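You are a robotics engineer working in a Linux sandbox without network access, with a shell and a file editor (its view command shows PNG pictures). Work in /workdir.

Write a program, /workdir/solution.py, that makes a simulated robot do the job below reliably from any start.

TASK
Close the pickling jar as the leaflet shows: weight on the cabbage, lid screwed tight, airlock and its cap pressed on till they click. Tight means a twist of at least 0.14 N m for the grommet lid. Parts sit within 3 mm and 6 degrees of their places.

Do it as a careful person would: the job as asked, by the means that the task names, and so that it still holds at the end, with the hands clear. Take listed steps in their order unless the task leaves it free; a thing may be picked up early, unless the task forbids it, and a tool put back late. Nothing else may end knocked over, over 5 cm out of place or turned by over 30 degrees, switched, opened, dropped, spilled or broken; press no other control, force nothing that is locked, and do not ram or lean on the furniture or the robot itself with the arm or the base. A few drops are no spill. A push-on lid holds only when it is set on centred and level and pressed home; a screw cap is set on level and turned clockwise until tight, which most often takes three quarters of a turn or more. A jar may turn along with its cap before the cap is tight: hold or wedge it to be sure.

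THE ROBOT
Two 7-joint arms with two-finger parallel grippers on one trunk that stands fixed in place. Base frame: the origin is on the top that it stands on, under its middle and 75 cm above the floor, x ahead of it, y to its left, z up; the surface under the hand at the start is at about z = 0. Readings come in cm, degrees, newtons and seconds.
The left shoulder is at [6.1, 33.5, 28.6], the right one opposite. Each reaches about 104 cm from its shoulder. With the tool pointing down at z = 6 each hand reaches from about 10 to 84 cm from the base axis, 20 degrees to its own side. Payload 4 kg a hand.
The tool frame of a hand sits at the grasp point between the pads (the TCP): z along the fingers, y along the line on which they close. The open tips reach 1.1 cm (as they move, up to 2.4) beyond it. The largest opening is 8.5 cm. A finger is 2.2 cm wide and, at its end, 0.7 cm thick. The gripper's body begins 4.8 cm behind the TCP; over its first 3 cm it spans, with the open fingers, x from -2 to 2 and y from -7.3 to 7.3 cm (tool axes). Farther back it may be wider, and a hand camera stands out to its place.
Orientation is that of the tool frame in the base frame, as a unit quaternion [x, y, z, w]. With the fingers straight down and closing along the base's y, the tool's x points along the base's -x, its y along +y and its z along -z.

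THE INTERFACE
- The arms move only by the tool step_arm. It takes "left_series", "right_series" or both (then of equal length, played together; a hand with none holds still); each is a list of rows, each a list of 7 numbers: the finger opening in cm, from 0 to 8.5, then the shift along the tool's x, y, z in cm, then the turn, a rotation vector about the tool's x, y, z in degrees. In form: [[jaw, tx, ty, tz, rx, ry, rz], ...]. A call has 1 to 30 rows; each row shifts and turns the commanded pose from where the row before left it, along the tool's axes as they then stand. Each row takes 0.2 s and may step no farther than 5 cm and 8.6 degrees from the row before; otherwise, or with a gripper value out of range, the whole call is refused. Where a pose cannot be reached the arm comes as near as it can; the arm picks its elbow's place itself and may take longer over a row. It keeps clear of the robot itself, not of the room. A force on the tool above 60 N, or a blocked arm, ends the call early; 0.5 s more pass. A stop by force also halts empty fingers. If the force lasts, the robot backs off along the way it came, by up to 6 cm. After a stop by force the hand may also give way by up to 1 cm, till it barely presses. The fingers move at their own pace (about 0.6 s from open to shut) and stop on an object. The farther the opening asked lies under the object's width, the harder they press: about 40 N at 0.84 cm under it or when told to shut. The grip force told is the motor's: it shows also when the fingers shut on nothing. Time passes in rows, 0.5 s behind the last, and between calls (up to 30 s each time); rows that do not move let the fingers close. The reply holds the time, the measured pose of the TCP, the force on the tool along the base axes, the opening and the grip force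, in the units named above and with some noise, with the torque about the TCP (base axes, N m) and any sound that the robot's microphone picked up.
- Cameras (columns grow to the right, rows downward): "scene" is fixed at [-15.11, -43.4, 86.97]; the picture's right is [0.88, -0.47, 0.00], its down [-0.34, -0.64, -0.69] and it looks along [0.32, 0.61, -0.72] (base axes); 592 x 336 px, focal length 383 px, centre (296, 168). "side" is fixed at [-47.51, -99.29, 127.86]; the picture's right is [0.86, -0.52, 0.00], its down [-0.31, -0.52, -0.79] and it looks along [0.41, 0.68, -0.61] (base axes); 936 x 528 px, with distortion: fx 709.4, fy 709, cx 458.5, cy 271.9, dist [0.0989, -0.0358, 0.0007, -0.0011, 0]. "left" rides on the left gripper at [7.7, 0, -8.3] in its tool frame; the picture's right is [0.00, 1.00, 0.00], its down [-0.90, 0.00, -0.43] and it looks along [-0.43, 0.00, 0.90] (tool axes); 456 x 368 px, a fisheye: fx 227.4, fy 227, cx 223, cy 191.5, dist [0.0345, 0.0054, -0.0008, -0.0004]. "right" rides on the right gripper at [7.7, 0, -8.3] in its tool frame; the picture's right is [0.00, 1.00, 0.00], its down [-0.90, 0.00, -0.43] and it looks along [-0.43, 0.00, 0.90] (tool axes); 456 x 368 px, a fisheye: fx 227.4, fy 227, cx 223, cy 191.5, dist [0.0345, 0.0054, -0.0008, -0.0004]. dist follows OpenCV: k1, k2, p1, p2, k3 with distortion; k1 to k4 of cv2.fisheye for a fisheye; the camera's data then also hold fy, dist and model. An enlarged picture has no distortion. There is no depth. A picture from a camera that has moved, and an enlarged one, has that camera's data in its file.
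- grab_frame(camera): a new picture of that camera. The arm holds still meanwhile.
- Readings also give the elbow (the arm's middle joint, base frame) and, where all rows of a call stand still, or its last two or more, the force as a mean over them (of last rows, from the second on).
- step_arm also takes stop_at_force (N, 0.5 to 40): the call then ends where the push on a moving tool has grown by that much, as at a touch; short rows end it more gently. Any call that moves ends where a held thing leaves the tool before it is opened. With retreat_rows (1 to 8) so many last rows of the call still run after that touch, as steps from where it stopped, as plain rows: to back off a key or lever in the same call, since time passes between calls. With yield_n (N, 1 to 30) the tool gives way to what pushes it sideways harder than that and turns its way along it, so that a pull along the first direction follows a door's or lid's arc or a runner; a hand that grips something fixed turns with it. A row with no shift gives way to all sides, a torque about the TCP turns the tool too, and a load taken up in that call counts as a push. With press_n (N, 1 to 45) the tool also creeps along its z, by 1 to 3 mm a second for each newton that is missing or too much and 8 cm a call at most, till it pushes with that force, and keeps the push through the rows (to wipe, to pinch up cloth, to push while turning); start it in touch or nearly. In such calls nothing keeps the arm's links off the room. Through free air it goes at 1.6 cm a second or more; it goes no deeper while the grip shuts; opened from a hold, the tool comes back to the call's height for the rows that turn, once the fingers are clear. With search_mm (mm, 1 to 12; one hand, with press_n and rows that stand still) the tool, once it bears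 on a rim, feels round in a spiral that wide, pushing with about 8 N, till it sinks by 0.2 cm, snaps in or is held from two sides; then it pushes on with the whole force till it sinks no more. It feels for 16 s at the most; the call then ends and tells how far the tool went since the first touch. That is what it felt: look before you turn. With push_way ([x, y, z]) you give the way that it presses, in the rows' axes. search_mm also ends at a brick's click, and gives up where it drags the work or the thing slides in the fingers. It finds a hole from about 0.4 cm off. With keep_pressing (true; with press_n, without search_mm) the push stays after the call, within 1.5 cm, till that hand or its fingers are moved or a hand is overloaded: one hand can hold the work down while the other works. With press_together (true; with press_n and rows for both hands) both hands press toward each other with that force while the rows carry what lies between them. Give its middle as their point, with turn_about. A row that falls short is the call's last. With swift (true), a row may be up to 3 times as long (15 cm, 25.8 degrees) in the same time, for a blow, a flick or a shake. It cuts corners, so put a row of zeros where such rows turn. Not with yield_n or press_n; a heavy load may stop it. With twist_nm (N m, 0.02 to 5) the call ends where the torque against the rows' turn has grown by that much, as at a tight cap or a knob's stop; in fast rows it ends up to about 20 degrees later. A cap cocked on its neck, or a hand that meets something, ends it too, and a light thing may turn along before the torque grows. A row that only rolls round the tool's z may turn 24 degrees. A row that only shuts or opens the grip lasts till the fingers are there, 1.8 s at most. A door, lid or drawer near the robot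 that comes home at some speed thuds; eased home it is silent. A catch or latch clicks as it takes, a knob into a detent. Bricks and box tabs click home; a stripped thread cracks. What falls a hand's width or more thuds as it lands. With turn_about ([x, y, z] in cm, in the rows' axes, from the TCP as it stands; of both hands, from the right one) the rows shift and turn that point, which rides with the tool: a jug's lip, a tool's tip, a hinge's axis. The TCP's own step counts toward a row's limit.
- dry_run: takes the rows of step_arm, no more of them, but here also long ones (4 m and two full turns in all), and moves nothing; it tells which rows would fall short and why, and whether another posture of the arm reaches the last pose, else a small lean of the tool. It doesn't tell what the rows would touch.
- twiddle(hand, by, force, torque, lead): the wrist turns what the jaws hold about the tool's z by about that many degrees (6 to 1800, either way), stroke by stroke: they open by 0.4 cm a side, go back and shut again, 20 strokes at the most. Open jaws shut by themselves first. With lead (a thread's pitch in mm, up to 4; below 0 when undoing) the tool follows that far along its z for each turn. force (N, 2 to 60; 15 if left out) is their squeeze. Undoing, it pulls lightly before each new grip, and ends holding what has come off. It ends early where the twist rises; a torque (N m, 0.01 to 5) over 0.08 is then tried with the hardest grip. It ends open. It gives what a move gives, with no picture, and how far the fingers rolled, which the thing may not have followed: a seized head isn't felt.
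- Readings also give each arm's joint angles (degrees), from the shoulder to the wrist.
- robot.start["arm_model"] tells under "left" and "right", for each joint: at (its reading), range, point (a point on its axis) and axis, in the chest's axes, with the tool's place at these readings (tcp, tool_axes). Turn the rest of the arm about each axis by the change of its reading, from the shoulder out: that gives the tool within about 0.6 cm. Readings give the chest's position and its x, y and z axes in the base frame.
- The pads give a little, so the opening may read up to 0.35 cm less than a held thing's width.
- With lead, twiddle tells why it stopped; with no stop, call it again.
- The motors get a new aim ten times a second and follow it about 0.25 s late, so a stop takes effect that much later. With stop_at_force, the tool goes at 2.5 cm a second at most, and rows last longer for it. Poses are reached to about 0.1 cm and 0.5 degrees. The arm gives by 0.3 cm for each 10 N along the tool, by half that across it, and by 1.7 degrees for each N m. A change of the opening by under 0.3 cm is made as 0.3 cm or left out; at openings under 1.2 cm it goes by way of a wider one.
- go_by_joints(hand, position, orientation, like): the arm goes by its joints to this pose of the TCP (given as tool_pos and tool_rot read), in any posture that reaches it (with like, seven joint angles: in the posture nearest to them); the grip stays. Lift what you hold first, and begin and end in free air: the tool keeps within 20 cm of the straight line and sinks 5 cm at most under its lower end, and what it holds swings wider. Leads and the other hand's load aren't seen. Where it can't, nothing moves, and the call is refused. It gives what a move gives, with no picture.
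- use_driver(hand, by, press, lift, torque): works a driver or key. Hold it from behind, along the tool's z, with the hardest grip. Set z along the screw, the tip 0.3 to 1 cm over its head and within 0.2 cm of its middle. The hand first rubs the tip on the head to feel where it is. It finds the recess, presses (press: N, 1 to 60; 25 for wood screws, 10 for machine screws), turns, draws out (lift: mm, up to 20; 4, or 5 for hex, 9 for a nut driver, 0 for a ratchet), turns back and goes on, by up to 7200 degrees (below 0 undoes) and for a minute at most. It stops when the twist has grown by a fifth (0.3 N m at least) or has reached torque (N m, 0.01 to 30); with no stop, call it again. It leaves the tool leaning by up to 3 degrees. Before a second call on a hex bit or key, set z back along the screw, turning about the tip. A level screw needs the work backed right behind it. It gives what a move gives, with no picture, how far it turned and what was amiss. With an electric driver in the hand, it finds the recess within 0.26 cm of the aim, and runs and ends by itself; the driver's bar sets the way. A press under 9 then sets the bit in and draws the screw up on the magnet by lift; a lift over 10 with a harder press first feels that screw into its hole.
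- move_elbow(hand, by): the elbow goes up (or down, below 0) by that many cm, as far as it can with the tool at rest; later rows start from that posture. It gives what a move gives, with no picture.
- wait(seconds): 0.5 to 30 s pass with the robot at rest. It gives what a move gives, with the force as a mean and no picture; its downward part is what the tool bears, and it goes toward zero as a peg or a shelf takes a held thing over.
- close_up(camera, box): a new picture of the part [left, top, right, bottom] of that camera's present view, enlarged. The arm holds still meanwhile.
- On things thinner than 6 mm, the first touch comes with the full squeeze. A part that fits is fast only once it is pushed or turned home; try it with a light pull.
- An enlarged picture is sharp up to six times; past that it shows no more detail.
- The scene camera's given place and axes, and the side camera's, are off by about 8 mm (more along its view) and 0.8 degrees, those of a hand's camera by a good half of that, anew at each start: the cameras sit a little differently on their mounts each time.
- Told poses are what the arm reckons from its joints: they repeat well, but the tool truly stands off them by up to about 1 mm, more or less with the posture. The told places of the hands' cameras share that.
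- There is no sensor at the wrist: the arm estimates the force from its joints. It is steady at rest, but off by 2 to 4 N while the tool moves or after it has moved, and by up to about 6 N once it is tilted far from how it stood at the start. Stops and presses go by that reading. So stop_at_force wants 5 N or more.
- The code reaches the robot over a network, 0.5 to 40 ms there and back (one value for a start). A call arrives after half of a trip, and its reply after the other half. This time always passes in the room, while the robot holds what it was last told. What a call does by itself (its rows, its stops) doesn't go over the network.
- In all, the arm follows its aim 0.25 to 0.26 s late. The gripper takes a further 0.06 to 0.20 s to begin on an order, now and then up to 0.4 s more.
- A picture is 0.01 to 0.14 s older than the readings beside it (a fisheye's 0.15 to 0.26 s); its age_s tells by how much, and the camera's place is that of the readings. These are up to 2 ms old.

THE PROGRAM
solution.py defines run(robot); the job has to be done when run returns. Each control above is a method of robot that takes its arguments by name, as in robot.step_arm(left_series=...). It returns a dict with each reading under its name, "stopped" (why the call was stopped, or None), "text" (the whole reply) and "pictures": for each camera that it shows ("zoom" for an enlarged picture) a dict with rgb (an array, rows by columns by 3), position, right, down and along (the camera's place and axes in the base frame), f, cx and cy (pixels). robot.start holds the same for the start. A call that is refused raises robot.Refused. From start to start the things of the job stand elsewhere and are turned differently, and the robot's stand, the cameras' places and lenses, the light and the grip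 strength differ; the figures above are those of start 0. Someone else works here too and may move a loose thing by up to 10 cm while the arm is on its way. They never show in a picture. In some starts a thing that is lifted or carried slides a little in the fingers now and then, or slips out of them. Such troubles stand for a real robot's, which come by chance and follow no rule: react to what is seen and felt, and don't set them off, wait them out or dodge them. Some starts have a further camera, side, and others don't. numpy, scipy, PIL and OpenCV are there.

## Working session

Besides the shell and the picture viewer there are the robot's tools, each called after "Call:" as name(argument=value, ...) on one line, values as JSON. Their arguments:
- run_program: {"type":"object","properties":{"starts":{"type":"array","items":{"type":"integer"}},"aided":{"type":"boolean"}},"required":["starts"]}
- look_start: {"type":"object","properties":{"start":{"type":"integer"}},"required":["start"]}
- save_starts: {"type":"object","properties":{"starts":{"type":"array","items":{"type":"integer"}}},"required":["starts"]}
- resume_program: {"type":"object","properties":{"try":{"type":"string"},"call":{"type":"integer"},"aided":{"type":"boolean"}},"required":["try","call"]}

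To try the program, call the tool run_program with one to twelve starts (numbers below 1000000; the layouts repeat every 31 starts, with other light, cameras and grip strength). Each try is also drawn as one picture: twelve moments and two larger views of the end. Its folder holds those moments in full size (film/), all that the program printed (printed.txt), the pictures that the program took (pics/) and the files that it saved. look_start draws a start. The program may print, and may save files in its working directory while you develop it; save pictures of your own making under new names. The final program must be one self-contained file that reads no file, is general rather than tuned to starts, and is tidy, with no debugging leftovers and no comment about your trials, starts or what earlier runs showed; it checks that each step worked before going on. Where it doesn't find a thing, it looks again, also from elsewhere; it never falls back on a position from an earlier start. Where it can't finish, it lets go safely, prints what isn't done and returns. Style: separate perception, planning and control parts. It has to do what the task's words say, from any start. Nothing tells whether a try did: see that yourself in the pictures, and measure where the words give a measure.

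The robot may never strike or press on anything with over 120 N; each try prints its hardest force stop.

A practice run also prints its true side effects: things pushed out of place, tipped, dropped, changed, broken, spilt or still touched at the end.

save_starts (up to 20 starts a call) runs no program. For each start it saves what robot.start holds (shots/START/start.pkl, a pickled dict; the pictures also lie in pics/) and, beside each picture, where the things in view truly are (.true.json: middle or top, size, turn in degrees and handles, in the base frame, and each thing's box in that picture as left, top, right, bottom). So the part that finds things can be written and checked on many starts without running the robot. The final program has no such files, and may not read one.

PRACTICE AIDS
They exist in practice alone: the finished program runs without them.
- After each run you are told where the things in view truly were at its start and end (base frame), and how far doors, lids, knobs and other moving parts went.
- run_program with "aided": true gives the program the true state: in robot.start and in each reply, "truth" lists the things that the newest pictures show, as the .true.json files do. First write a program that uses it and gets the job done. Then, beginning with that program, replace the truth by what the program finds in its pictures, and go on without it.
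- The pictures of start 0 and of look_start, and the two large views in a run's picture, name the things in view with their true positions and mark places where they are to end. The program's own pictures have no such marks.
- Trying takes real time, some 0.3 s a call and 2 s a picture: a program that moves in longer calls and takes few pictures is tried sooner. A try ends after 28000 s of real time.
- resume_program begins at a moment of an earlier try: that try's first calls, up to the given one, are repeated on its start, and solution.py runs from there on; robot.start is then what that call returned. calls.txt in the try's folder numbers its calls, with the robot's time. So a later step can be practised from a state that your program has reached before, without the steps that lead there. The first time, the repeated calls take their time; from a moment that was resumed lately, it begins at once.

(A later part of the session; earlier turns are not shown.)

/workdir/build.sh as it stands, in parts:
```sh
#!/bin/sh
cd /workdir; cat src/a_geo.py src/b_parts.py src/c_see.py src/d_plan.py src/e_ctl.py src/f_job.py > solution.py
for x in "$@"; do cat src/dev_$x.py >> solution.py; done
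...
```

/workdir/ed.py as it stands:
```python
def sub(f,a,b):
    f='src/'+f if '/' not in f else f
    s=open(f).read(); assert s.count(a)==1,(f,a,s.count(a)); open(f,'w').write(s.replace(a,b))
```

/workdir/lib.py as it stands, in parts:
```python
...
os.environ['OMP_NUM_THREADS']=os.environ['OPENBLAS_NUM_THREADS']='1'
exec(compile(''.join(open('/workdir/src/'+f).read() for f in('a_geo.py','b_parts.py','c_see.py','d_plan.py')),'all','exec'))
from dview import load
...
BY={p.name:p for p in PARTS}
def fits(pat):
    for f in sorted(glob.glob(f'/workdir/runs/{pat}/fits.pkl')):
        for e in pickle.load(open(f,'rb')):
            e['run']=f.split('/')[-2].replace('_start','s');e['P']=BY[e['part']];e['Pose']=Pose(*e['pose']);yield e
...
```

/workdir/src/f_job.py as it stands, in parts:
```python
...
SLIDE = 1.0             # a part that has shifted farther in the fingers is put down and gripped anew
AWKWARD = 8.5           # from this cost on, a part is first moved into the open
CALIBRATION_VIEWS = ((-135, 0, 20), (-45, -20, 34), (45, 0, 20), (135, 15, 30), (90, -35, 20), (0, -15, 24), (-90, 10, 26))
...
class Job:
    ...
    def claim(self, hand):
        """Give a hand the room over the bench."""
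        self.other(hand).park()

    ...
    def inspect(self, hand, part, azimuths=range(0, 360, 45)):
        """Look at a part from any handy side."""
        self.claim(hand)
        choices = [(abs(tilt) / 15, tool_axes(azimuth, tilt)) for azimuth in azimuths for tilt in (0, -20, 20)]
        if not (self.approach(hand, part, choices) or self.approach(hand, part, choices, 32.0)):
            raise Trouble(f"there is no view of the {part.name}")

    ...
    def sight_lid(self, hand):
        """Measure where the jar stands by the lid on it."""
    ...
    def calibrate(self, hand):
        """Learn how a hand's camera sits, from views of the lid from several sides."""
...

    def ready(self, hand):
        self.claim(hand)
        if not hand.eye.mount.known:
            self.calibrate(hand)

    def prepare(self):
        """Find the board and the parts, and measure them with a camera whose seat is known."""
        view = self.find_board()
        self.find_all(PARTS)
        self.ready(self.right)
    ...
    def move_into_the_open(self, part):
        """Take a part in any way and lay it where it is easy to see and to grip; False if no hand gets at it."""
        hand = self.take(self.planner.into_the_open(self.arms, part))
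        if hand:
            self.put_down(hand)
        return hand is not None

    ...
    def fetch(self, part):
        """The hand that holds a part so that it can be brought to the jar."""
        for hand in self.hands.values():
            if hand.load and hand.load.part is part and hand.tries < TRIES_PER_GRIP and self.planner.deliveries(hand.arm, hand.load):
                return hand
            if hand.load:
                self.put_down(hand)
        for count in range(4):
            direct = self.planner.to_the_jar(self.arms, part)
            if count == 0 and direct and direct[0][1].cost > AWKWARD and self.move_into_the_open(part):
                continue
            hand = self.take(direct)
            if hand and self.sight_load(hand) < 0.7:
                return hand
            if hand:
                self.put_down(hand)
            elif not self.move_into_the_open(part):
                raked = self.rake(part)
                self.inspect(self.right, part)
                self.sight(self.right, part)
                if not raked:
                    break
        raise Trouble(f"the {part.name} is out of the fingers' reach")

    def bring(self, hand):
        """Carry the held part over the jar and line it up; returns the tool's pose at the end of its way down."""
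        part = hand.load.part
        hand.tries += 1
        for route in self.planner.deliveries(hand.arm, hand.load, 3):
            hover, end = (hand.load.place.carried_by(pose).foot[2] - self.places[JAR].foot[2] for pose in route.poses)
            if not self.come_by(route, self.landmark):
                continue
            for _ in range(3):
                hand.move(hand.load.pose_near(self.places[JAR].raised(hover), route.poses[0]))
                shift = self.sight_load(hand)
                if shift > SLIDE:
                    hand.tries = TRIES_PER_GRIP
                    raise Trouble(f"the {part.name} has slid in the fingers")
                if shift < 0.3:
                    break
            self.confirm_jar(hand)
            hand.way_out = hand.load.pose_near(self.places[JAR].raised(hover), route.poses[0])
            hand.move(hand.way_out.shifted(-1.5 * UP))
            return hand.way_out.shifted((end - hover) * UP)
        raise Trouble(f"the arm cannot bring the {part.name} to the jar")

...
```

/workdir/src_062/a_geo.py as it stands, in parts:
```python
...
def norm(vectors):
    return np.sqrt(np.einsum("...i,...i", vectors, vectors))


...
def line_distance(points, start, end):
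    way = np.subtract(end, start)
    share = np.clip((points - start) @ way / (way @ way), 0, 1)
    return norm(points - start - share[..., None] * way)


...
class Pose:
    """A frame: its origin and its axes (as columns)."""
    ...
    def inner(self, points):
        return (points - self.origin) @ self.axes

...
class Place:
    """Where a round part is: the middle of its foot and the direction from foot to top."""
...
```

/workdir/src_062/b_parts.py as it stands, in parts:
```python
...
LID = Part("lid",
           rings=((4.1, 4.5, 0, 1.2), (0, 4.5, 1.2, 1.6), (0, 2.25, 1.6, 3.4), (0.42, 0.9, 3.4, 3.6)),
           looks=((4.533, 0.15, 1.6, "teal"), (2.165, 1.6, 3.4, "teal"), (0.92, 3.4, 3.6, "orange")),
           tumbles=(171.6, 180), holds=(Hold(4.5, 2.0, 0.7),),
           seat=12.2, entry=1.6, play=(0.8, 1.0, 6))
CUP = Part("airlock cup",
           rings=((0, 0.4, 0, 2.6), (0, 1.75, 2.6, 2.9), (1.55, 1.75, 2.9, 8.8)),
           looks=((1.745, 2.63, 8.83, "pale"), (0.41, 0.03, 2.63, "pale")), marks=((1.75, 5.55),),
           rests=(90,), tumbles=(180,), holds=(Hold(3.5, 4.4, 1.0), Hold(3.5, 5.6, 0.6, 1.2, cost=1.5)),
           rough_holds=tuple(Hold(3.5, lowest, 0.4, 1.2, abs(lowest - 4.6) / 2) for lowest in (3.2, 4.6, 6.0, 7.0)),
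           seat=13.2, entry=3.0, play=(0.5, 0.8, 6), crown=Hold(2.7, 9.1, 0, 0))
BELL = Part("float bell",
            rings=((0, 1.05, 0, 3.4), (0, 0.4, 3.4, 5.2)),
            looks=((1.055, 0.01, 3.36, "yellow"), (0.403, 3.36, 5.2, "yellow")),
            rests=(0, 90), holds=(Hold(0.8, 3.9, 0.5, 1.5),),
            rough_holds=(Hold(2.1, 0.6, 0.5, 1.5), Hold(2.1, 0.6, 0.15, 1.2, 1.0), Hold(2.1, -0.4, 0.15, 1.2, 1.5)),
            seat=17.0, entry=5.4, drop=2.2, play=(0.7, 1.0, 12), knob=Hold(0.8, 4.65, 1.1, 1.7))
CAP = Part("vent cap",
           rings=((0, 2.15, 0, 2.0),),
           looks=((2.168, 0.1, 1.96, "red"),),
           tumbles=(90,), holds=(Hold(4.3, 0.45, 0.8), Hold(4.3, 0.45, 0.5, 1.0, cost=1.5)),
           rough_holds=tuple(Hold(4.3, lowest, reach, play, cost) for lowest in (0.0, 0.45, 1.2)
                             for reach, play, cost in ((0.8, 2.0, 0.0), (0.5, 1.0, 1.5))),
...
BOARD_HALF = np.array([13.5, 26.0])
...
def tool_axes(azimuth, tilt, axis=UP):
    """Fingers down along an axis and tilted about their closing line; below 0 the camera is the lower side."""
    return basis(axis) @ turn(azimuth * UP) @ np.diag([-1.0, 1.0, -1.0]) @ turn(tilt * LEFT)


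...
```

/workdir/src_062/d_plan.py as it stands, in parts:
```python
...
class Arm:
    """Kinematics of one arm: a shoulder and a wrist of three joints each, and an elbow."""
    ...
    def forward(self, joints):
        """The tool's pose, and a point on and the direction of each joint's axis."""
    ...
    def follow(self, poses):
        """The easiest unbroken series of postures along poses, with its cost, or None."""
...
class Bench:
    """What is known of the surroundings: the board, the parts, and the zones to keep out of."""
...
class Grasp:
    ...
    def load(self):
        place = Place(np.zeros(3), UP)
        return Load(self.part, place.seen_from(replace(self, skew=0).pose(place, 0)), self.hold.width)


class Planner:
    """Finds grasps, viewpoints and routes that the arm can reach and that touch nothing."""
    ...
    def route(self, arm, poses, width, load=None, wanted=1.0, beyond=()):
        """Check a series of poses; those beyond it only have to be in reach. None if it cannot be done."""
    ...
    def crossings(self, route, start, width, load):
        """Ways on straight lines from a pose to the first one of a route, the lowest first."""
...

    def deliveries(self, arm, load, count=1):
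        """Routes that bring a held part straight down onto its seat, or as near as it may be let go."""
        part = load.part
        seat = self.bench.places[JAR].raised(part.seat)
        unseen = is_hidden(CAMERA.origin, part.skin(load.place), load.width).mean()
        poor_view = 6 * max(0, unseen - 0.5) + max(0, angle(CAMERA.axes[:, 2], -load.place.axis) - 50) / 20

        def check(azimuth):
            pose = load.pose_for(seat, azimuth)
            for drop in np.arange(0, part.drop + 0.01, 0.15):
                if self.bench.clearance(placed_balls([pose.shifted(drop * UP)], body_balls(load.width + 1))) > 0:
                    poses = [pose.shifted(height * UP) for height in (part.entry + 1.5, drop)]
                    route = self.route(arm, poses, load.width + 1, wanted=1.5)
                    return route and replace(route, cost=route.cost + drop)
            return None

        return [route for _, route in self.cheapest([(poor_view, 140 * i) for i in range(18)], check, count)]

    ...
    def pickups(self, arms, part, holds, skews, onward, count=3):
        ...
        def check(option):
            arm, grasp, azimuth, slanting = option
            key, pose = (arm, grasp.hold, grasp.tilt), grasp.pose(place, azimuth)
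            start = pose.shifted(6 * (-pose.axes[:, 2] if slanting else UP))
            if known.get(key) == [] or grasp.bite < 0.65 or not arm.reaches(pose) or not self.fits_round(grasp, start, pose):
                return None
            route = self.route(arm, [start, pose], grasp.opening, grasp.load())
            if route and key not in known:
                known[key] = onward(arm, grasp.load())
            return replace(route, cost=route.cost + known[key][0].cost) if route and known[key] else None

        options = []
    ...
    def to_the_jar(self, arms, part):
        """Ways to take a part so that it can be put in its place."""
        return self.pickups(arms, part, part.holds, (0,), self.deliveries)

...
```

```bash
cd /workdir && python3 - <<'E'
import ed
ed.sub('d_plan.py','''    def deliveries(self, arm, load, count=1):
''','''    def by_carry(self, joints, routes):
        """Routes with the carry to them from a posture counted in, the cheapest first.

        A short carry is better than a long one, and one over the board better than one beside it.
        """
        def carry(route):
            track = np.array([route.arm.forward(posture)[0].origin for posture in np.linspace(joints, route.joints, 9)])
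            beside = np.clip(np.abs(self.bench.board.inner(track[1:] / 2 + track[:-1] / 2)[:, :2]) - BOARD_HALF, 0, 15)
            return norm(np.diff(track, axis=0)) @ (1 + norm(beside) / 8) / 35

        return sorted((replace(route, cost=route.cost + carry(route)) for route in routes), key=lambda route: route.cost)

    def deliveries(self, arm, load):
''')
ed.sub('d_plan.py','''for i in range(18)], check, count)]''','''for i in range(18)], check, 8)]''')
ed.sub('d_plan.py','''            return replace(route, cost=route.cost + known[key][0].cost) if route and known[key] else None
''','''            if not (route and known[key]):
                return None
            return replace(route, cost=route.cost + self.by_carry(route.joints, known[key])[0].cost)
''')
E
cat > t27.py <<'E'
from lib import *
st=pickle.load(open('/workdir/shots/0/start.pkl','rb'))
seen=set();part={'cup':CUP,'bell':BELL,'cap':CAP}[sys.argv[1]];half=int(sys.argv[2])
by=Planner.by_carry
def length(P,j,ro):
    tr=np.array([ro.arm.forward(q)[0].origin for q in np.linspace(j,ro.joints,15)]);a,b=tr[0],tr[-1]
    return norm(np.diff(tr,axis=0)).sum(), line_distance(tr,a,b).max()
for e in list(fits('052*'))+list(fits('060*'))+list(fits('063*')):
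    s=int(e['run'].split('s')[1])
    if e['P'] is not part or 'lid' not in e['seated'] or s%31 in seen or e['tag']!='see' or e['fit'][2]<.8 or s%31%2!=half: continue
    if part is not CUP and 'airlock cup' not in e['seated']: continue
    seen.add(s%31)
    if part is BELL and Place(*e['fit'][:2]).tilt<30: continue
    o=''
    for mode in (0,1):
        Planner.by_carry=by if mode else (lambda s,j,r:r)
        b=Bench(Pose(*e['board']),{BY[n]:Place(*q) for n,q in e['places'].items()});b.places[part]=Place(*e['fit'][:2])
        arms=[(Arm(st,'right'),0),(Arm(st,'left'),1.5)];P=Planner(b);t=time.time()
        for a,_ in arms: a.joints=a.follow([Pose(np.array([32,.7*a.shoulder[1],45]),tool_axes(0,0))])[1][0]
        d=P.to_the_jar(arms,part)
        if not d: o+=' | none';continue
        g,ro=d[0];t=time.time()-t;del b.places[part];ro.arm.joints=ro.joints
        dl=P.by_carry(ro.joints,P.deliveries(ro.arm,g.load()))[0]
        cross=next(P.crossings(dl,ro.lead[0],g.hold.width,g.load()),None) is not None
        o+=' | %s t%4d c%.1f L%3.0f stray%3.0f cross%d %2.0fs'%(ro.arm.side[0],g.tilt,ro.cost,*length(P,ro.joints,dl),cross,t)
    print('%2d'%(s%31),o,flush=True)
E
(python3 t27.py cup 0 > v/o0.txt 2>&1 &  python3 t27.py cup 1 > v/o1.txt 2>&1; wait); sort -n v/o0.txt v/o1.txt; (python3 t27.py bell 0 > v/o0.txt 2>&1 &  python3 t27.py bell 1 > v/o1.txt 2>&1; wait); echo; sort -n v/o0.txt v/o1.txt
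```

```text
 0  | r t  81 c7.2 L 74 stray 34 cross0  3s | r t -81 c8.8 L 27 stray  9 cross1  3s
 1  | l t  65 c9.4 L 50 stray 20 cross1  3s | l t  65 c10.5 L 22 stray  3 cross1  3s
 2  | r t -81 c8.4 L 27 stray  9 cross1  3s | r t -81 c9.2 L 27 stray  9 cross1  3s
 3  | r t  81 c7.7 L 79 stray 36 cross0  3s | r t -81 c10.0 L 27 stray  8 cross1  3s
 4  | r t  65 c5.6 L 27 stray  3 cross1  2s | r t  65 c6.4 L 27 stray  3 cross1  3s
 5  | l t  90 c7.5 L 37 stray 14 cross1  4s | l t  90 c8.6 L 37 stray 14 cross1  4s
 6  | l t  90 c6.5 L 38 stray 15 cross0  2s | l t  90 c7.6 L 38 stray 15 cross0  3s
 7  | r t  90 c8.3 L 74 stray 35 cross0  2s | r t -90 c9.8 L 28 stray 10 cross1  3s
 8  | r t  65 c5.0 L 37 stray  8 cross1  3s | r t  65 c6.1 L 37 stray  8 cross1  4s
 9  | r t  90 c8.5 L 35 stray  8 cross1  3s | r t  90 c9.6 L 35 stray  8 cross1  3s
10  | r t  81 c7.5 L 30 stray  6 cross1  4s | r t  81 c8.4 L 30 stray  6 cross1  5s
11  | r t  99 c11.2 L 36 stray  8 cross0  3s | r t  99 c12.2 L 36 stray  8 cross0  3s
12  | none | none
13  | r t  55 c4.7 L 25 stray  3 cross1  3s | r t  55 c5.4 L 25 stray  3 cross1  3s
14  | none | none
15  | r t  81 c6.4 L 89 stray 41 cross1  2s | r t  81 c7.8 L 22 stray  7 cross0  3s
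16  | r t  73 c6.3 L108 stray 46 cross0  3s | r t  73 c8.2 L 38 stray  5 cross0  4s
17  | l t  81 c7.0 L 34 stray  9 cross0  3s | l t  81 c8.0 L 34 stray  9 cross0  3s
18  | r t  81 c6.3 L 78 stray 37 cross0  3s | r t  73 c7.3 L 73 stray 34 cross1  3s
19  | r t  90 c8.2 L 32 stray  8 cross0  3s | r t  81 c9.0 L 31 stray  7 cross1  3s

11  | none | none
13  | none | none
14  | r t  90 c10.7 L 77 stray 33 cross0  4s | r t -90 c12.8 L 30 stray 10 cross1  4s
15  | r t-107 c18.4 L 30 stray  7 cross1  1s | r t-107 c19.3 L 30 stray  7 cross1  1s
16  | none | none
```

```bash
cd /workdir && python3 - <<'E'
import ed
ed.sub('f_job.py','''        for count in range(4):
            direct = self.planner.to_the_jar(self.arms, part)
            if count == 0 and direct and direct[0][1].cost > AWKWARD and self.move_into_the_open(part):
                continue
''','''        moved = False
        for _ in range(5):
            direct = self.planner.to_the_jar(self.arms, part)
            if direct and direct[0][1].cost > AWKWARD and not moved and self.move_into_the_open(part):
                moved = True
                continue
''')
ed.sub('f_job.py','''            elif not self.move_into_the_open(part):
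''','''            elif self.move_into_the_open(part):
                moved = True
            else:
''')
ed.sub('f_job.py','AWKWARD = 8.5  ','AWKWARD = 10.3 ')
ed.sub('f_job.py','for route in self.planner.deliveries(hand.arm, hand.load, 3):','for route in self.planner.by_carry(hand.arm.joints, self.planner.deliveries(hand.arm, hand.load))[:3]:')
ed.sub('f_job.py','''    def ready(self, hand):
        self.claim(hand)
        if not hand.eye.mount.known:
            self.calibrate(hand)
''','''    def ready(self, hand):
        """Give a hand the bench, and let it see for itself where the jar stands."""
        self.claim(hand)
        if not hand.eye.mount.known:
            self.calibrate(hand)
        if LID in self.seated and hand is not self.witness:
            self.inspect(hand, LID)
            self.sight_lid(hand)
''')
E
grep -n "def prepare" -A10 src/f_job.py; grep -n "witness" src/f_job.py; ./build.sh log
```

```text
214:    def prepare(self):
215-        """Find the board and the parts, and measure them with a camera whose seat is known."""
216-        view = self.find_board()
217-        self.find_all(PARTS)
218-        self.ready(self.right)
219-        self.bench.board = find_board(view)[1]
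220-        self.find_all(PARTS)
221-        self.measure_jar(self.right)
222-
223-    # ---- taking and bringing ----
224-
30:        self.witness = None     # the hand that last saw where the lid stands on the jar
148:        self.witness = hand
210:        if LID in self.seated and hand is not self.witness:
232:            if hand.load and hand.tries == 1 and hand is self.witness:   # no detour with a load for a second look
424:            self.witness = hand
```

Call:
run_program(starts=[135,142,143,155,158,160,161,162,167,169,170,171], aided=true)

```text
start 135: the program ran to its end; ended at 877 s after 451 calls; force stops 0; side effects: none; picture: runs/064_start135/film.png
truly, at the start (base frame, cm): pickling jar middle [27.0, -33.0, 7.8], turned -90.0 degrees; pickle weight middle [30.6, -49.4, 2.9], turned -53.0 degrees; float bell middle [13.9, -30.3, 1.0], turned -91.0 degrees; grommet lid middle [29.8, -20.6, 2.9], turned 123.0 degrees; airlock cup middle [15.4, -5.2, 1.7], turned -143.0 degrees; vent cap middle [16.0, -50.8, 1.8], turned 54.0 degrees; pickling leaflet middle [55.5, -32.0, 13.3], turned -90.0 degrees; bean jug middle [52.0, -62.1, 4.3], turned -90.0 degrees; nutcracker lever middle [45.8, 25.0, 19.6], turned to -95.0 degrees (shut -95.0, open 0.0); pickling board middle [30.5, -32.0, 2.1], turned -90.0 degrees; masa ball middle [55.1, -5.1, 3.3]; masa ball middle [64.1, -6.1, 3.3]; pastry dough middle [62.0, 9.0, 3.3]; pastry board middle [62.0, 5.0, 0.8], turned 180.0 degrees
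truly, at the end (base frame, cm): pickling jar middle [27.1, -32.9, 7.8], turned -93.0 degrees; pickle weight middle [27.0, -33.1, 12.1], turned -2.0 degrees; float bell middle [27.0, -32.9, 20.7], turned -35.0 degrees; grommet lid middle [27.1, -32.9, 15.1], turned -23.0 degrees; airlock cup middle [27.1, -32.9, 18.7], turned 81.0 degrees; vent cap middle [27.1, -32.9, 23.3], turned 147.0 degrees; pickling board middle [30.5, -32.0, 2.1], turned -90.0 degrees; cherry stoner plunger middle [32.0, 44.0, 18.7], slid to -0.0 (shut 0.0, open 3.4); pickling leaflet middle [55.5, -32.0, 13.3], turned -90.0 degrees
truly, parts that move: nutcracker lever turns from -95 (shut) to 0 (open) degrees: -95 at the start, -95 to -95 on the way, -95 at the end; cherry stoner plunger slides from 0 (shut) to 34 (open) mm: -0 at the start, -0 to -0 on the way, -0 at the end
Trouble: the fingers did not close on the airlock cup
Trouble: the airlock cup is not quite where it was seen
Trouble: the float bell is not quite where it was seen
The jar is closed.

start 142: the program ran to its end; ended at 495 s after 325 calls; force stops 0; side effects: none; picture: runs/064_start142/film.png
truly, at the start (base frame, cm): pickling jar middle [22.0, 2.0, 7.8], turned -90.0 degrees; pickle weight middle [34.8, 10.2, 2.9], turned -39.0 degrees; float bell middle [17.9, 10.4, 3.7], turned 80.0 degrees; grommet lid middle [29.2, 23.8, 2.9], turned 81.0 degrees; airlock cup middle [20.5, 18.4, 2.8], turned -174.0 degrees; vent cap middle [22.5, -21.4, 2.1], turned 30.0 degrees; nutcracker lever middle [40.8, 60.0, 19.6], turned to -95.0 degrees (shut -95.0, open 0.0); pickling leaflet middle [50.5, 3.0, 13.3], turned -90.0 degrees; pickling board middle [25.5, 3.0, 2.1], turned -90.0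 degrees; pastry dough middle [57.0, 44.0, 3.3]; butter churn crank middle [72.0, 63.1, 23.7], turned to -0.0 degrees (shut 0.0, open 360.0); masa ball middle [50.1, 29.9, 3.3]; bean jug middle [47.0, -27.1, 4.3], turned -90.0 degrees; pastry board middle [57.0, 40.0, 0.8], turned 180.0 degrees; scrap cup middle [55.0, 59.5, 3.0], turned 180.0 degrees; masa ball middle [59.1, 28.9, 3.3]
truly, at the end (base frame, cm): pickling jar middle [22.1, 2.2, 7.8], turned -93.0 degrees; pickle weight middle [22.1, 2.1, 12.1], turned 17.0 degrees; float bell middle [22.1, 2.1, 20.7], turned 46.0 degrees; grommet lid middle [22.1, 2.2, 15.1], turned -92.0 degrees; airlock cup middle [22.1, 2.2, 18.7], turned -40.0 degrees; vent cap middle [22.1, 2.2, 23.3], turned -39.0 degrees; cherry stoner plunger middle [27.0, 79.0, 18.7], slid to -0.0 (shut 0.0, open 3.4); pickling board middle [25.5, 3.0, 2.1], turned -90.0 degrees; nutcracker lever middle [40.8, 60.0, 19.6], turned to -95.0 degrees (shut -95.0, open 0.0); pickling leaflet middle [50.5, 3.0, 13.3], turned -90.0 degrees
truly, parts that move: nutcracker lever turns from -95 (shut) to 0 (open) degrees: -95 at the start, -95 to -95 on the way, -95 at the end; butter churn crank turns from 0 (shut) to 360 (open) degrees: -0 at the start, -0 to -0 on the way, -0 at the end; cherry stoner plunger slides from 0 (shut) to 34 (open) mm: -0 at the start, -0 to -0 on the way, -0 at the end
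Trouble: the fingers did not close on the weight
Trouble: the weight is not quite where it was seen
The jar is closed.

start 143: the program ran to its end; ended at 569 s after 325 calls; force stops 0; side effects: none; picture: runs/064_start143/film.png
truly, at the start (base frame, cm): pickling jar middle [22.0, -38.0, 7.8], turned -90.0 degrees; pickle weight middle [33.5, -48.1, 2.9], turned -107.0 degrees; float bell middle [20.3, -58.5, 3.7], turned -97.0 degrees; grommet lid middle [28.1, -22.1, 2.9], turned 95.0 degrees; airlock cup middle [24.8, -13.4, 2.8], turned 176.0 degrees; vent cap middle [21.4, -51.1, 2.1], turned 61.0 degrees; bean jug middle [47.0, -67.1, 4.3], turned -90.0 degrees; masa ball middle [50.1, -10.1, 3.3]; masa ball middle [59.1, -11.1, 3.3]; pastry dough middle [57.0, 4.0, 3.3]; pastry board middle [57.0, 0.0, 0.8], turned 180.0 degrees; pickling leaflet middle [50.5, -37.0, 13.3], turned -90.0 degrees; nutcracker lever middle [40.8, 20.0, 19.6], turned to -95.0 degrees (shut -95.0, open 0.0); rolling pin middle [74.0, 1.0, 2.8], turned -90.0 degrees; butter churn crank middle [72.0, 23.1, 23.7], turned to -0.0 degrees (shut 0.0, open 360.0); scrap cup middle [55.0, 19.5, 3.0], turned 180.0 degrees
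truly, at the end (base frame, cm): pickling jar middle [22.1, -37.9, 7.8], turned -93.0 degrees; pickle weight middle [22.0, -37.9, 12.1], turned -134.0 degrees; float bell middle [22.1, -38.0, 20.7], turned -126.0 degrees; grommet lid middle [22.1, -37.9, 15.1], turned -113.0 degrees; airlock cup middle [22.1, -37.9, 18.7], turned -101.0 degrees; vent cap middle [22.1, -37.9, 23.3], turned 112.0 degrees; pickling board middle [25.5, -37.0, 2.1], turned -90.0 degrees; pickling leaflet middle [50.5, -37.0, 13.3], turned -90.0 degrees; cherry stoner plunger middle [27.0, 39.0, 18.7], slid to -0.0 (shut 0.0, open 3.4)
truly, parts that move: nutcracker lever turns from -95 (shut) to 0 (open) degrees: -95 at the start, -95 to -95 on the way, -95 at the end; butter churn crank turns from 0 (shut) to 360 (open) degrees: -0 at the start, -0 to -0 on the way, -0 at the end; cherry stoner plunger slides from 0 (shut) to 34 (open) mm: -0 at the start, -0 to -0 on the way, -0 at the end
The jar is closed.

start 155: the program ran to its end; ended at 444 s after 290 calls; force stops 0; side effects: none; picture: runs/064_start155/film.png
truly, at the start (base frame, cm): pickling jar middle [22.0, 2.0, 7.8], turned -90.0 degrees; pickle weight middle [35.1, 20.9, 2.9], turned 92.0 degrees; float bell middle [12.7, 4.8, 3.7], turned -115.0 degrees; grommet lid middle [23.8, 18.2, 2.9], turned -10.0 degrees; airlock cup middle [12.6, 16.4, 2.8], turned -85.0 degrees; vent cap middle [22.2, -21.1, 2.1], turned 43.0 degrees; pickling leaflet middle [50.5, 3.0, 13.3], turned -90.0 degrees; nutcracker lever middle [40.8, 60.0, 19.6], turned to -95.0 degrees (shut -95.0, open 0.0); masa ball middle [50.1, 29.9, 3.3]; pickling board middle [25.5, 3.0, 2.1], turned -90.0 degrees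; pastry dough middle [57.1, 44.0, 3.3]; masa ball middle [59.1, 28.9, 3.3]; pastry board middle [57.0, 40.0, 0.8], turned 180.0 degrees; bean jug middle [47.0, -27.1, 4.3], turned -90.0 degrees; butter churn crank middle [72.0, 63.1, 23.7], turned to -0.0 degrees (shut 0.0, open 360.0)
truly, at the end (base frame, cm): pickling jar middle [22.0, 2.2, 7.8], turned -94.0 degrees; pickle weight middle [22.0, 2.2, 12.1], turned 99.0 degrees; float bell middle [22.0, 2.2, 20.7], turned -115.0 degrees; grommet lid middle [22.0, 2.2, 15.1], turned 166.0 degrees; airlock cup middle [22.0, 2.2, 18.7], turned -60.0 degrees; vent cap middle [22.0, 2.2, 23.3], turned -27.0 degrees; cherry stoner plunger middle [27.0, 79.0, 18.7], slid to -0.0 (shut 0.0, open 3.4); pickling board middle [25.5, 3.0, 2.1], turned -90.0 degrees; nutcracker lever middle [40.8, 60.0, 19.6], turned to -95.0 degrees (shut -95.0, open 0.0); pickling leaflet middle [50.5, 3.0, 13.3], turned -90.0 degrees
truly, parts that move: nutcracker lever turns from -95 (shut) to 0 (open) degrees: -95 at the start, -95 to -95 on the way, -95 at the end; butter churn crank turns from 0 (shut) to 360 (open) degrees: -0 at the start, -0 to -0 on the way, -0 at the end; cherry stoner plunger slides from 0 (shut) to 34 (open) mm: -0 at the start, -0 to -0 on the way, -0 at the end
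The jar is closed.

start 158: the program ran to its end; ended at 603 s after 377 calls; force stops 0; side effects: none; picture: runs/064_start158/film.png
truly, at the start (base frame, cm): pickling jar middle [22.0, 2.0, 7.8], turned -90.0 degrees; pickle weight middle [29.0, -17.9, 2.9], turned 27.0 degrees; float bell middle [21.3, -13.5, 3.7], turned -121.0 degrees; grommet lid middle [27.8, 15.5, 2.9], turned 119.0 degrees; airlock cup middle [12.3, 19.8, 2.8], turned -75.0 degrees; vent cap middle [13.1, -17.1, 2.1], turned 50.0 degrees; masa ball middle [50.1, 29.9, 3.3]; pickling leaflet middle [50.6, 2.0, 13.3], turned -90.0 degrees; masa ball middle [59.1, 28.9, 3.3]; nutcracker lever middle [40.8, 60.0, 19.6], turned to -95.0 degrees (shut -95.0, open 0.0); pastry dough middle [57.1, 44.0, 3.3]; bean jug middle [47.0, -27.1, 4.3], turned -90.0 degrees; pastry board middle [57.0, 40.0, 0.8], turned 180.0 degrees; pickling board middle [25.5, 3.0, 2.1], turned -90.0 degrees
truly, at the end (base frame, cm): pickling jar middle [22.1, 2.1, 7.8], turned -90.0 degrees; pickle weight middle [22.1, 2.2, 12.1], turned 27.0 degrees; float bell middle [22.1, 2.1, 20.7], turned -71.0 degrees; grommet lid middle [22.1, 2.1, 15.1], turned -60.0 degrees; airlock cup middle [22.1, 2.1, 18.7], turned -39.0 degrees; vent cap middle [22.1, 2.1, 23.3], turned 150.0 degrees; cherry stoner plunger middle [27.0, 79.0, 18.7], slid to -0.0 (shut 0.0, open 3.4); pickling board middle [25.5, 3.0, 2.1], turned -90.0 degrees; nutcracker lever middle [40.8, 60.0, 19.6], turned to -95.0 degrees (shut -95.0, open 0.0); pickling leaflet middle [50.6, 2.0, 13.3], turned -90.0 degrees
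truly, parts that move: nutcracker lever turns from -95 (shut) to 0 (open) degrees: -95 at the start, -95 to -95 on the way, -95 at the end; cherry stoner plunger slides from 0 (shut) to 34 (open) mm: -0 at the start, -0 to -0 on the way, -0 at the end
Trouble: the airlock cup did not come to sit in its place
Trouble: the airlock cup did not come to sit in its place
The jar is closed.

start 160: the program ran to its end; ended at 647 s after 377 calls; force stops 0; side effects: none; picture: runs/064_start160/film.png
truly, at the start (base frame, cm): pickling jar middle [26.8, -32.3, 7.8], turned -90.0 degrees; pickle weight middle [32.4, -45.8, 2.9], turned 69.0 degrees; float bell middle [18.9, -53.6, 3.7], turned 14.0 degrees; grommet lid middle [36.5, -19.5, 2.9], turned -116.0 degrees; airlock cup middle [21.5, -18.0, 2.8], turned -93.0 degrees; vent cap middle [26.8, -54.3, 2.1], turned 54.0 degrees; masa ball middle [55.1, -5.1, 3.3]; masa ball middle [64.1, -6.1, 3.3]; pastry dough middle [62.0, 9.0, 3.3]; nutcracker lever middle [45.8, 25.0, 19.6], turned to -95.0 degrees (shut -95.0, open 0.0); pastry board middle [62.0, 5.0, 0.8], turned 180.0 degrees; pickling leaflet middle [59.6, -32.6, 13.3], turned -88.0 degrees; rolling pin middle [79.0, 6.0, 2.8], turned -90.0 degrees; bean jug middle [52.0, -62.1, 4.3], turned -90.0 degrees; butter churn crank middle [77.0, 28.1, 23.7], turned to -0.0 degrees (shut 0.0, open 360.0); scrap cup middle [60.0, 24.5, 3.0], turned 180.0 degrees
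truly, at the end (base frame, cm): pickling jar middle [26.9, -32.2, 7.8], turned -92.0 degrees; pickle weight middle [27.0, -32.1, 12.1], turned 133.0 degrees; float bell middle [27.0, -32.2, 20.7], turned 106.0 degrees; grommet lid middle [26.9, -32.2, 15.1], turned 27.0 degrees; airlock cup middle [26.9, -32.2, 18.7], turned 141.0 degrees; vent cap middle [26.9, -32.2, 23.3], turned 112.0 degrees; pickling board middle [30.3, -31.3, 2.1], turned -90.0 degrees; cherry stoner plunger middle [32.0, 44.0, 18.7], slid to -0.0 (shut 0.0, open 3.4); pickling leaflet middle [59.6, -32.6, 13.3], turned -88.0 degrees
truly, parts that move: nutcracker lever turns from -95 (shut) to 0 (open) degrees: -95 at the start, -95 to -95 on the way, -95 at the end; butter churn crank turns from 0 (shut) to 360 (open) degrees: -0 at the start, -0 to -0 on the way, -0 at the end; cherry stoner plunger slides from 0 (shut) to 34 (open) mm: -0 at the start, -0 to -0 on the way, -0 at the end
Trouble: the fingers did not close on the lid
Trouble: the lid is not quite where it was seen
The jar is closed.

start 161: the program ran to its end; ended at 704 s after 389 calls; force stops 0; side effects: none; picture: runs/064_start161/film.png
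truly, at the start (base frame, cm): pickling jar middle [26.9, -32.7, 7.8], turned -90.0 degrees; pickle weight middle [39.9, -32.7, 2.9], turned 142.0 degrees; float bell middle [18.0, -35.0, 3.7], turned 1.0 degrees; grommet lid middle [29.8, -17.9, 2.9], turned 160.0 degrees; airlock cup middle [20.2, -19.7, 2.8], turned -180.0 degrees; vent cap middle [26.3, -48.3, 2.1], turned -80.0 degrees; masa ball middle [55.1, -5.1, 3.3]; masa ball middle [64.1, -6.1, 3.3]; pickling leaflet middle [55.5, -32.0, 13.3], turned -90.0 degrees; pastry dough middle [62.0, 9.0, 3.3]; bean jug middle [52.0, -62.1, 4.3], turned -90.0 degrees; pastry board middle [62.0, 5.0, 0.8], turned 180.0 degrees; nutcracker lever middle [45.8, 25.0, 19.6], turned to -95.0 degrees (shut -95.0, open 0.0); pickling board middle [30.4, -31.7, 2.1], turned -90.0 degrees; rolling pin middle [79.0, 6.0, 2.8], turned -90.0 degrees; scrap cup middle [60.0, 24.5, 3.0], turned 180.0 degrees
truly, at the end (base frame, cm): pickling jar middle [27.0, -32.8, 7.8], turned -90.0 degrees; pickle weight middle [27.1, -32.9, 12.1], turned 172.0 degrees; float bell middle [27.2, -32.9, 20.7], turned -36.0 degrees; grommet lid middle [27.0, -32.8, 15.1], turned -100.0 degrees; airlock cup middle [27.0, -32.8, 18.7], turned 120.0 degrees; vent cap middle [27.0, -32.8, 23.3], turned -30.0 degrees; pickling board middle [30.4, -31.7, 2.1], turned -90.0 degrees; cherry stoner plunger middle [32.0, 44.0, 18.7], slid to -0.0 (shut 0.0, open 3.4); pickling leaflet middle [55.5, -32.0, 13.3], turned -90.0 degrees
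truly, parts that move: nutcracker lever turns from -95 (shut) to 0 (open) degrees: -95 at the start, -95 to -95 on the way, -95 at the end; cherry stoner plunger slides from 0 (shut) to 34 (open) mm: -0 at the start, -0 to -0 on the way, -0 at the end
The jar is closed.

start 162: the program ran to its end; ended at 466 s after 311 calls; force stops 0; side effects: none; picture: runs/064_start162/film.png
truly, at the start (base frame, cm): pickling jar middle [22.0, 2.0, 7.8], turned -90.0 degrees; pickle weight middle [32.8, -16.9, 2.9], turned 147.0 degrees; float bell middle [18.5, 18.6, 3.7], turned -23.0 degrees; grommet lid middle [29.2, 16.3, 2.9], turned 83.0 degrees; airlock cup middle [15.5, 13.4, 2.8], turned -107.0 degrees; vent cap middle [20.9, -16.8, 2.1], turned 90.0 degrees; pickling leaflet middle [54.1, 2.8, 13.3], turned -89.0 degrees; nutcracker lever middle [40.8, 60.0, 19.6], turned to -95.0 degrees (shut -95.0, open 0.0); pickling board middle [25.5, 3.0, 2.1], turned -90.0 degrees; masa ball middle [50.1, 29.9, 3.3]; bean jug middle [47.0, -27.1, 4.3], turned -90.0 degrees; masa ball middle [59.1, 28.9, 3.3]; pastry dough middle [57.1, 44.0, 3.3]
truly, at the end (base frame, cm): pickling jar middle [22.0, 2.3, 7.8], turned -95.0 degrees; pickle weight middle [22.0, 2.3, 12.1], turned -157.0 degrees; float bell middle [22.0, 2.4, 20.7], turned -14.0 degrees; grommet lid middle [22.0, 2.3, 15.1], turned -92.0 degrees; airlock cup middle [22.0, 2.3, 18.7], turned -61.0 degrees; vent cap middle [22.0, 2.3, 23.3], turned 140.0 degrees; cherry stoner plunger middle [27.0, 79.0, 18.7], slid to -0.0 (shut 0.0, open 3.4); pickling board middle [25.5, 3.0, 2.1], turned -90.0 degrees; nutcracker lever middle [40.8, 60.0, 19.6], turned to -95.0 degrees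 (shut -95.0, open 0.0); pickling leaflet middle [54.1, 2.8, 13.3], turned -89.0 degrees
truly, parts that move: nutcracker lever turns from -95 (shut) to 0 (open) degrees: -95 at the start, -95 to -95 on the way, -95 at the end; cherry stoner plunger slides from 0 (shut) to 34 (open) mm: -0 at the start, -0 to -0 on the way, -0 at the end
The jar is closed.

start 167: the program ran to its end; ended at 594 s after 361 calls; force stops 0; side effects: none; picture: runs/064_start167/film.png
truly, at the start (base frame, cm): pickling jar middle [22.0, -3.0, 7.8], turned -90.0 degrees; pickle weight middle [34.4, -21.7, 2.9], turned 88.0 degrees; float bell middle [12.6, -8.0, 3.7], turned 142.0 degrees; grommet lid middle [25.4, 14.9, 2.9], turned -144.0 degrees; airlock cup middle [12.3, 22.9, 2.8], turned 32.0 degrees; vent cap middle [23.0, -26.5, 2.1], turned -70.0 degrees; pickling leaflet middle [53.2, -2.6, 13.3], turned -87.0 degrees; bean jug middle [47.0, -32.1, 4.3], turned -90.0 degrees; pickling board middle [25.5, -2.0, 2.1], turned -90.0 degrees; masa ball middle [50.1, 24.9, 3.3]; nutcracker lever middle [40.8, 55.0, 19.6], turned to -95.0 degrees (shut -95.0, open 0.0); masa ball middle [59.1, 23.9, 3.3]
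truly, at the end (base frame, cm): pickling jar middle [22.1, -2.9, 7.8], turned -91.0 degrees; pickle weight middle [22.0, -3.0, 12.1], turned -159.0 degrees; float bell middle [22.2, -3.0, 20.7], turned 93.0 degrees; grommet lid middle [22.1, -2.9, 15.1], turned 26.0 degrees; airlock cup middle [22.1, -2.9, 18.7], turned 135.0 degrees; vent cap middle [22.1, -2.9, 23.3], turned -130.0 degrees; cherry stoner plunger middle [27.0, 74.0, 18.7], slid to -0.0 (shut 0.0, open 3.4); pickling board middle [25.5, -2.0, 2.1], turned -90.0 degrees; nutcracker lever middle [40.8, 55.0, 19.6], turned to -95.0 degrees (shut -95.0, open 0.0); pickling leaflet middle [53.2, -2.6, 13.3], turned -87.0 degrees
truly, parts that move: nutcracker lever turns from -95 (shut) to 0 (open) degrees: -95 at the start, -95 to -95 on the way, -95 at the end; cherry stoner plunger slides from 0 (shut) to 34 (open) mm: -0 at the start, -0 to -0 on the way, -0 at the end
Trouble: the fingers did not close on the weight
Trouble: the weight is not quite where it was seen
The jar is closed.

start 169: the program ran to its end; ended at 700 s after 399 calls; force stops 0; side effects: none; picture: runs/064_start169/film.png
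truly, at the start (base frame, cm): pickling jar middle [22.0, 2.0, 7.8], turned -90.0 degrees; pickle weight middle [32.0, -18.2, 2.9], turned -88.0 degrees; float bell middle [9.3, 10.3, 1.0], turned 84.0 degrees; grommet lid middle [34.8, 12.5, 2.9], turned 94.0 degrees; airlock cup middle [12.7, 2.8, 2.8], turned 80.0 degrees; vent cap middle [12.4, -7.5, 2.1], turned 166.0 degrees; nutcracker lever middle [40.8, 60.0, 19.6], turned to -95.0 degrees (shut -95.0, open 0.0); masa ball middle [50.1, 29.9, 3.3]; masa ball middle [59.1, 28.9, 3.3]; pastry dough middle [57.1, 44.0, 3.3]; pastry board middle [57.0, 40.0, 0.8], turned 180.0 degrees; pickling leaflet middle [50.5, 3.0, 13.3], turned -90.0 degrees; butter churn crank middle [72.0, 63.1, 23.7], turned to -0.0 degrees (shut 0.0, open 360.0); scrap cup middle [55.0, 59.5, 3.0], turned 180.0 degrees; bean jug middle [47.0, -27.1, 4.3], turned -90.0 degrees; rolling pin middle [74.0, 41.0, 2.8], turned -90.0 degrees
truly, at the end (base frame, cm): pickling jar middle [22.0, 2.2, 7.8], turned -94.0 degrees; pickle weight middle [22.0, 2.3, 12.1], turned -107.0 degrees; float bell middle [21.9, 2.1, 20.7], turned 97.0 degrees; grommet lid middle [22.0, 2.2, 15.1], turned -62.0 degrees; airlock cup middle [22.0, 2.2, 18.7], turned -31.0 degrees; vent cap middle [22.0, 2.2, 23.3], turned -164.0 degrees; cherry stoner plunger middle [27.0, 79.0, 18.7], slid to -0.0 (shut 0.0, open 3.4); pickling board middle [25.5, 3.0, 2.1], turned -90.0 degrees; nutcracker lever middle [40.8, 60.0, 19.6], turned to -95.0 degrees (shut -95.0, open 0.0); pickling leaflet middle [50.5, 3.0, 13.3], turned -90.0 degrees
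truly, parts that move: nutcracker lever turns from -95 (shut) to 0 (open) degrees: -95 at the start, -95 to -95 on the way, -95 at the end; butter churn crank turns from 0 (shut) to 360 (open) degrees: -0 at the start, -0 to -0 on the way, -0 at the end; cherry stoner plunger slides from 0 (shut) to 34 (open) mm: -0 at the start, -0 to -0 on the way, -0 at the end
Trouble: the fingers did not close on the weight
Trouble: the weight is not quite where it was seen
Trouble: the airlock cup is no longer in the fingers
The jar is closed.

start 170: the program ran to its end; ended at 553 s after 344 calls; force stops 0; side effects: none; picture: runs/064_start170/film.png
truly, at the start (base frame, cm): pickling jar middle [27.0, 7.0, 7.8], turned -90.0 degrees; pickle weight middle [40.3, 7.1, 2.9], turned 90.0 degrees; float bell middle [13.6, 24.5, 1.0], turned -90.0 degrees; grommet lid middle [38.5, 20.5, 2.9], turned -174.0 degrees; airlock cup middle [19.4, 18.2, 2.8], turned 24.0 degrees; vent cap middle [20.5, -9.5, 2.1], turned -90.0 degrees; nutcracker lever middle [45.8, 65.0, 19.6], turned to -95.0 degrees (shut -95.0, open 0.0); pickling leaflet middle [58.1, 7.2, 13.3], turned -93.0 degrees; pickling board middle [30.5, 8.0, 2.1], turned -90.0 degrees; masa ball middle [55.1, 34.9, 3.3]; pastry dough middle [62.1, 49.0, 3.3]; bean jug middle [52.0, -22.1, 4.3], turned -90.0 degrees; nutcracker middle [33.5, 65.0, 3.4], turned -90.0 degrees; pastry board middle [62.0, 45.0, 0.8], turned 180.0 degrees; butter churn crank middle [77.0, 68.1, 23.7], turned to -0.0 degrees (shut 0.0, open 360.0); cherry stoner plunger middle [32.0, 84.0, 18.7], slid to -0.0 (shut 0.0, open 3.4)
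truly, at the end (base frame, cm): pickling jar middle [27.1, 7.1, 7.8], turned -93.0 degrees; pickle weight middle [27.0, 6.9, 12.1], turned 121.0 degrees; float bell middle [26.9, 7.0, 20.7], turned -84.0 degrees; grommet lid middle [27.1, 7.1, 15.1], turned -13.0 degrees; airlock cup middle [27.1, 7.1, 18.7], turned 159.0 degrees; vent cap middle [27.1, 7.1, 23.3], turned -60.0 degrees; pickling board middle [30.5, 8.0, 2.1], turned -90.0 degrees; cherry stoner plunger middle [32.0, 84.0, 18.7], slid to -0.0 (shut 0.0, open 3.4); nutcracker lever middle [45.8, 65.0, 19.6], turned to -95.0 degrees (shut -95.0, open 0.0); pickling leaflet middle [58.1, 7.2, 13.3], turned -93.0 degrees
truly, parts that move: nutcracker lever turns from -95 (shut) to 0 (open) degrees: -95 at the start, -95 to -95 on the way, -95 at the end; butter churn crank turns from 0 (shut) to 360 (open) degrees: -0 at the start, -0 to -0 on the way, -0 at the end; cherry stoner plunger slides from 0 (shut) to 34 (open) mm: -0 at the start, -0 to -0 on the way, -0 at the end
Trouble: the float bell is no longer in the fingers
The jar is closed.

start 171: the program ran to its end; ended at 774 s after 428 calls; force stops 0; side effects: none; picture: runs/064_start171/film.png
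truly, at the start (base frame, cm): pickling jar middle [22.1, -11.6, 7.8], turned -90.0 degrees; pickle weight middle [32.1, -25.3, 2.9], turned 144.0 degrees; float bell middle [8.6, -23.3, 1.0], turned -90.0 degrees; grommet lid middle [24.9, 6.3, 2.9], turned -168.0 degrees; airlock cup middle [27.5, 25.8, 1.8], turned -81.0 degrees; vent cap middle [18.6, -30.9, 2.1], turned -21.0 degrees; pickling leaflet middle [53.5, -12.6, 13.3], turned -90.0 degrees; masa ball middle [59.1, 13.9, 3.3]; masa ball middle [50.1, 14.9, 3.3]; pastry board middle [57.0, 25.0, 0.8], turned 180.0 degrees; pastry dough middle [57.0, 29.0, 3.3]; bean jug middle [47.0, -42.1, 4.3], turned -90.0 degrees; dough bowl middle [84.0, -10.0, 3.8], turned 180.0 degrees; rolling pin middle [74.0, 26.0, 2.8], turned -90.0 degrees; bread dough middle [84.8, -9.4, 2.8]; pickling board middle [25.6, -10.6, 2.1], turned -90.0 degrees
truly, at the end (base frame, cm): pickling jar middle [22.1, -11.5, 7.8], turned -90.0 degrees; pickle weight middle [22.0, -11.5, 12.1], turned 161.0 degrees; float bell middle [22.0, -11.5, 20.7], turned -105.0 degrees; grommet lid middle [22.1, -11.5, 15.1], turned 51.0 degrees; airlock cup middle [22.1, -11.5, 18.7], turned 68.0 degrees; vent cap middle [22.1, -11.5, 23.3], turned -51.0 degrees; cherry stoner plunger middle [27.0, 64.0, 18.7], slid to -0.0 (shut 0.0, open 3.4); pickling board middle [25.6, -10.6, 2.1], turned -90.0 degrees; nutcracker lever middle [40.8, 45.0, 19.6], turned to -95.0 degrees (shut -95.0, open 0.0); pickling leaflet middle [53.5, -12.6, 13.3], turned -90.0 degrees
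truly, parts that move: cherry stoner plunger slides from 0 (shut) to 34 (open) mm: -0 at the start, -0 to -0 on the way, -0 at the end; nutcracker lever turns from -95 (shut) to 0 (open) degrees: -95 at the start, -95 to -95 on the way, -95 at the end
Trouble: the weight is no longer in the fingers
The jar is closed.
```

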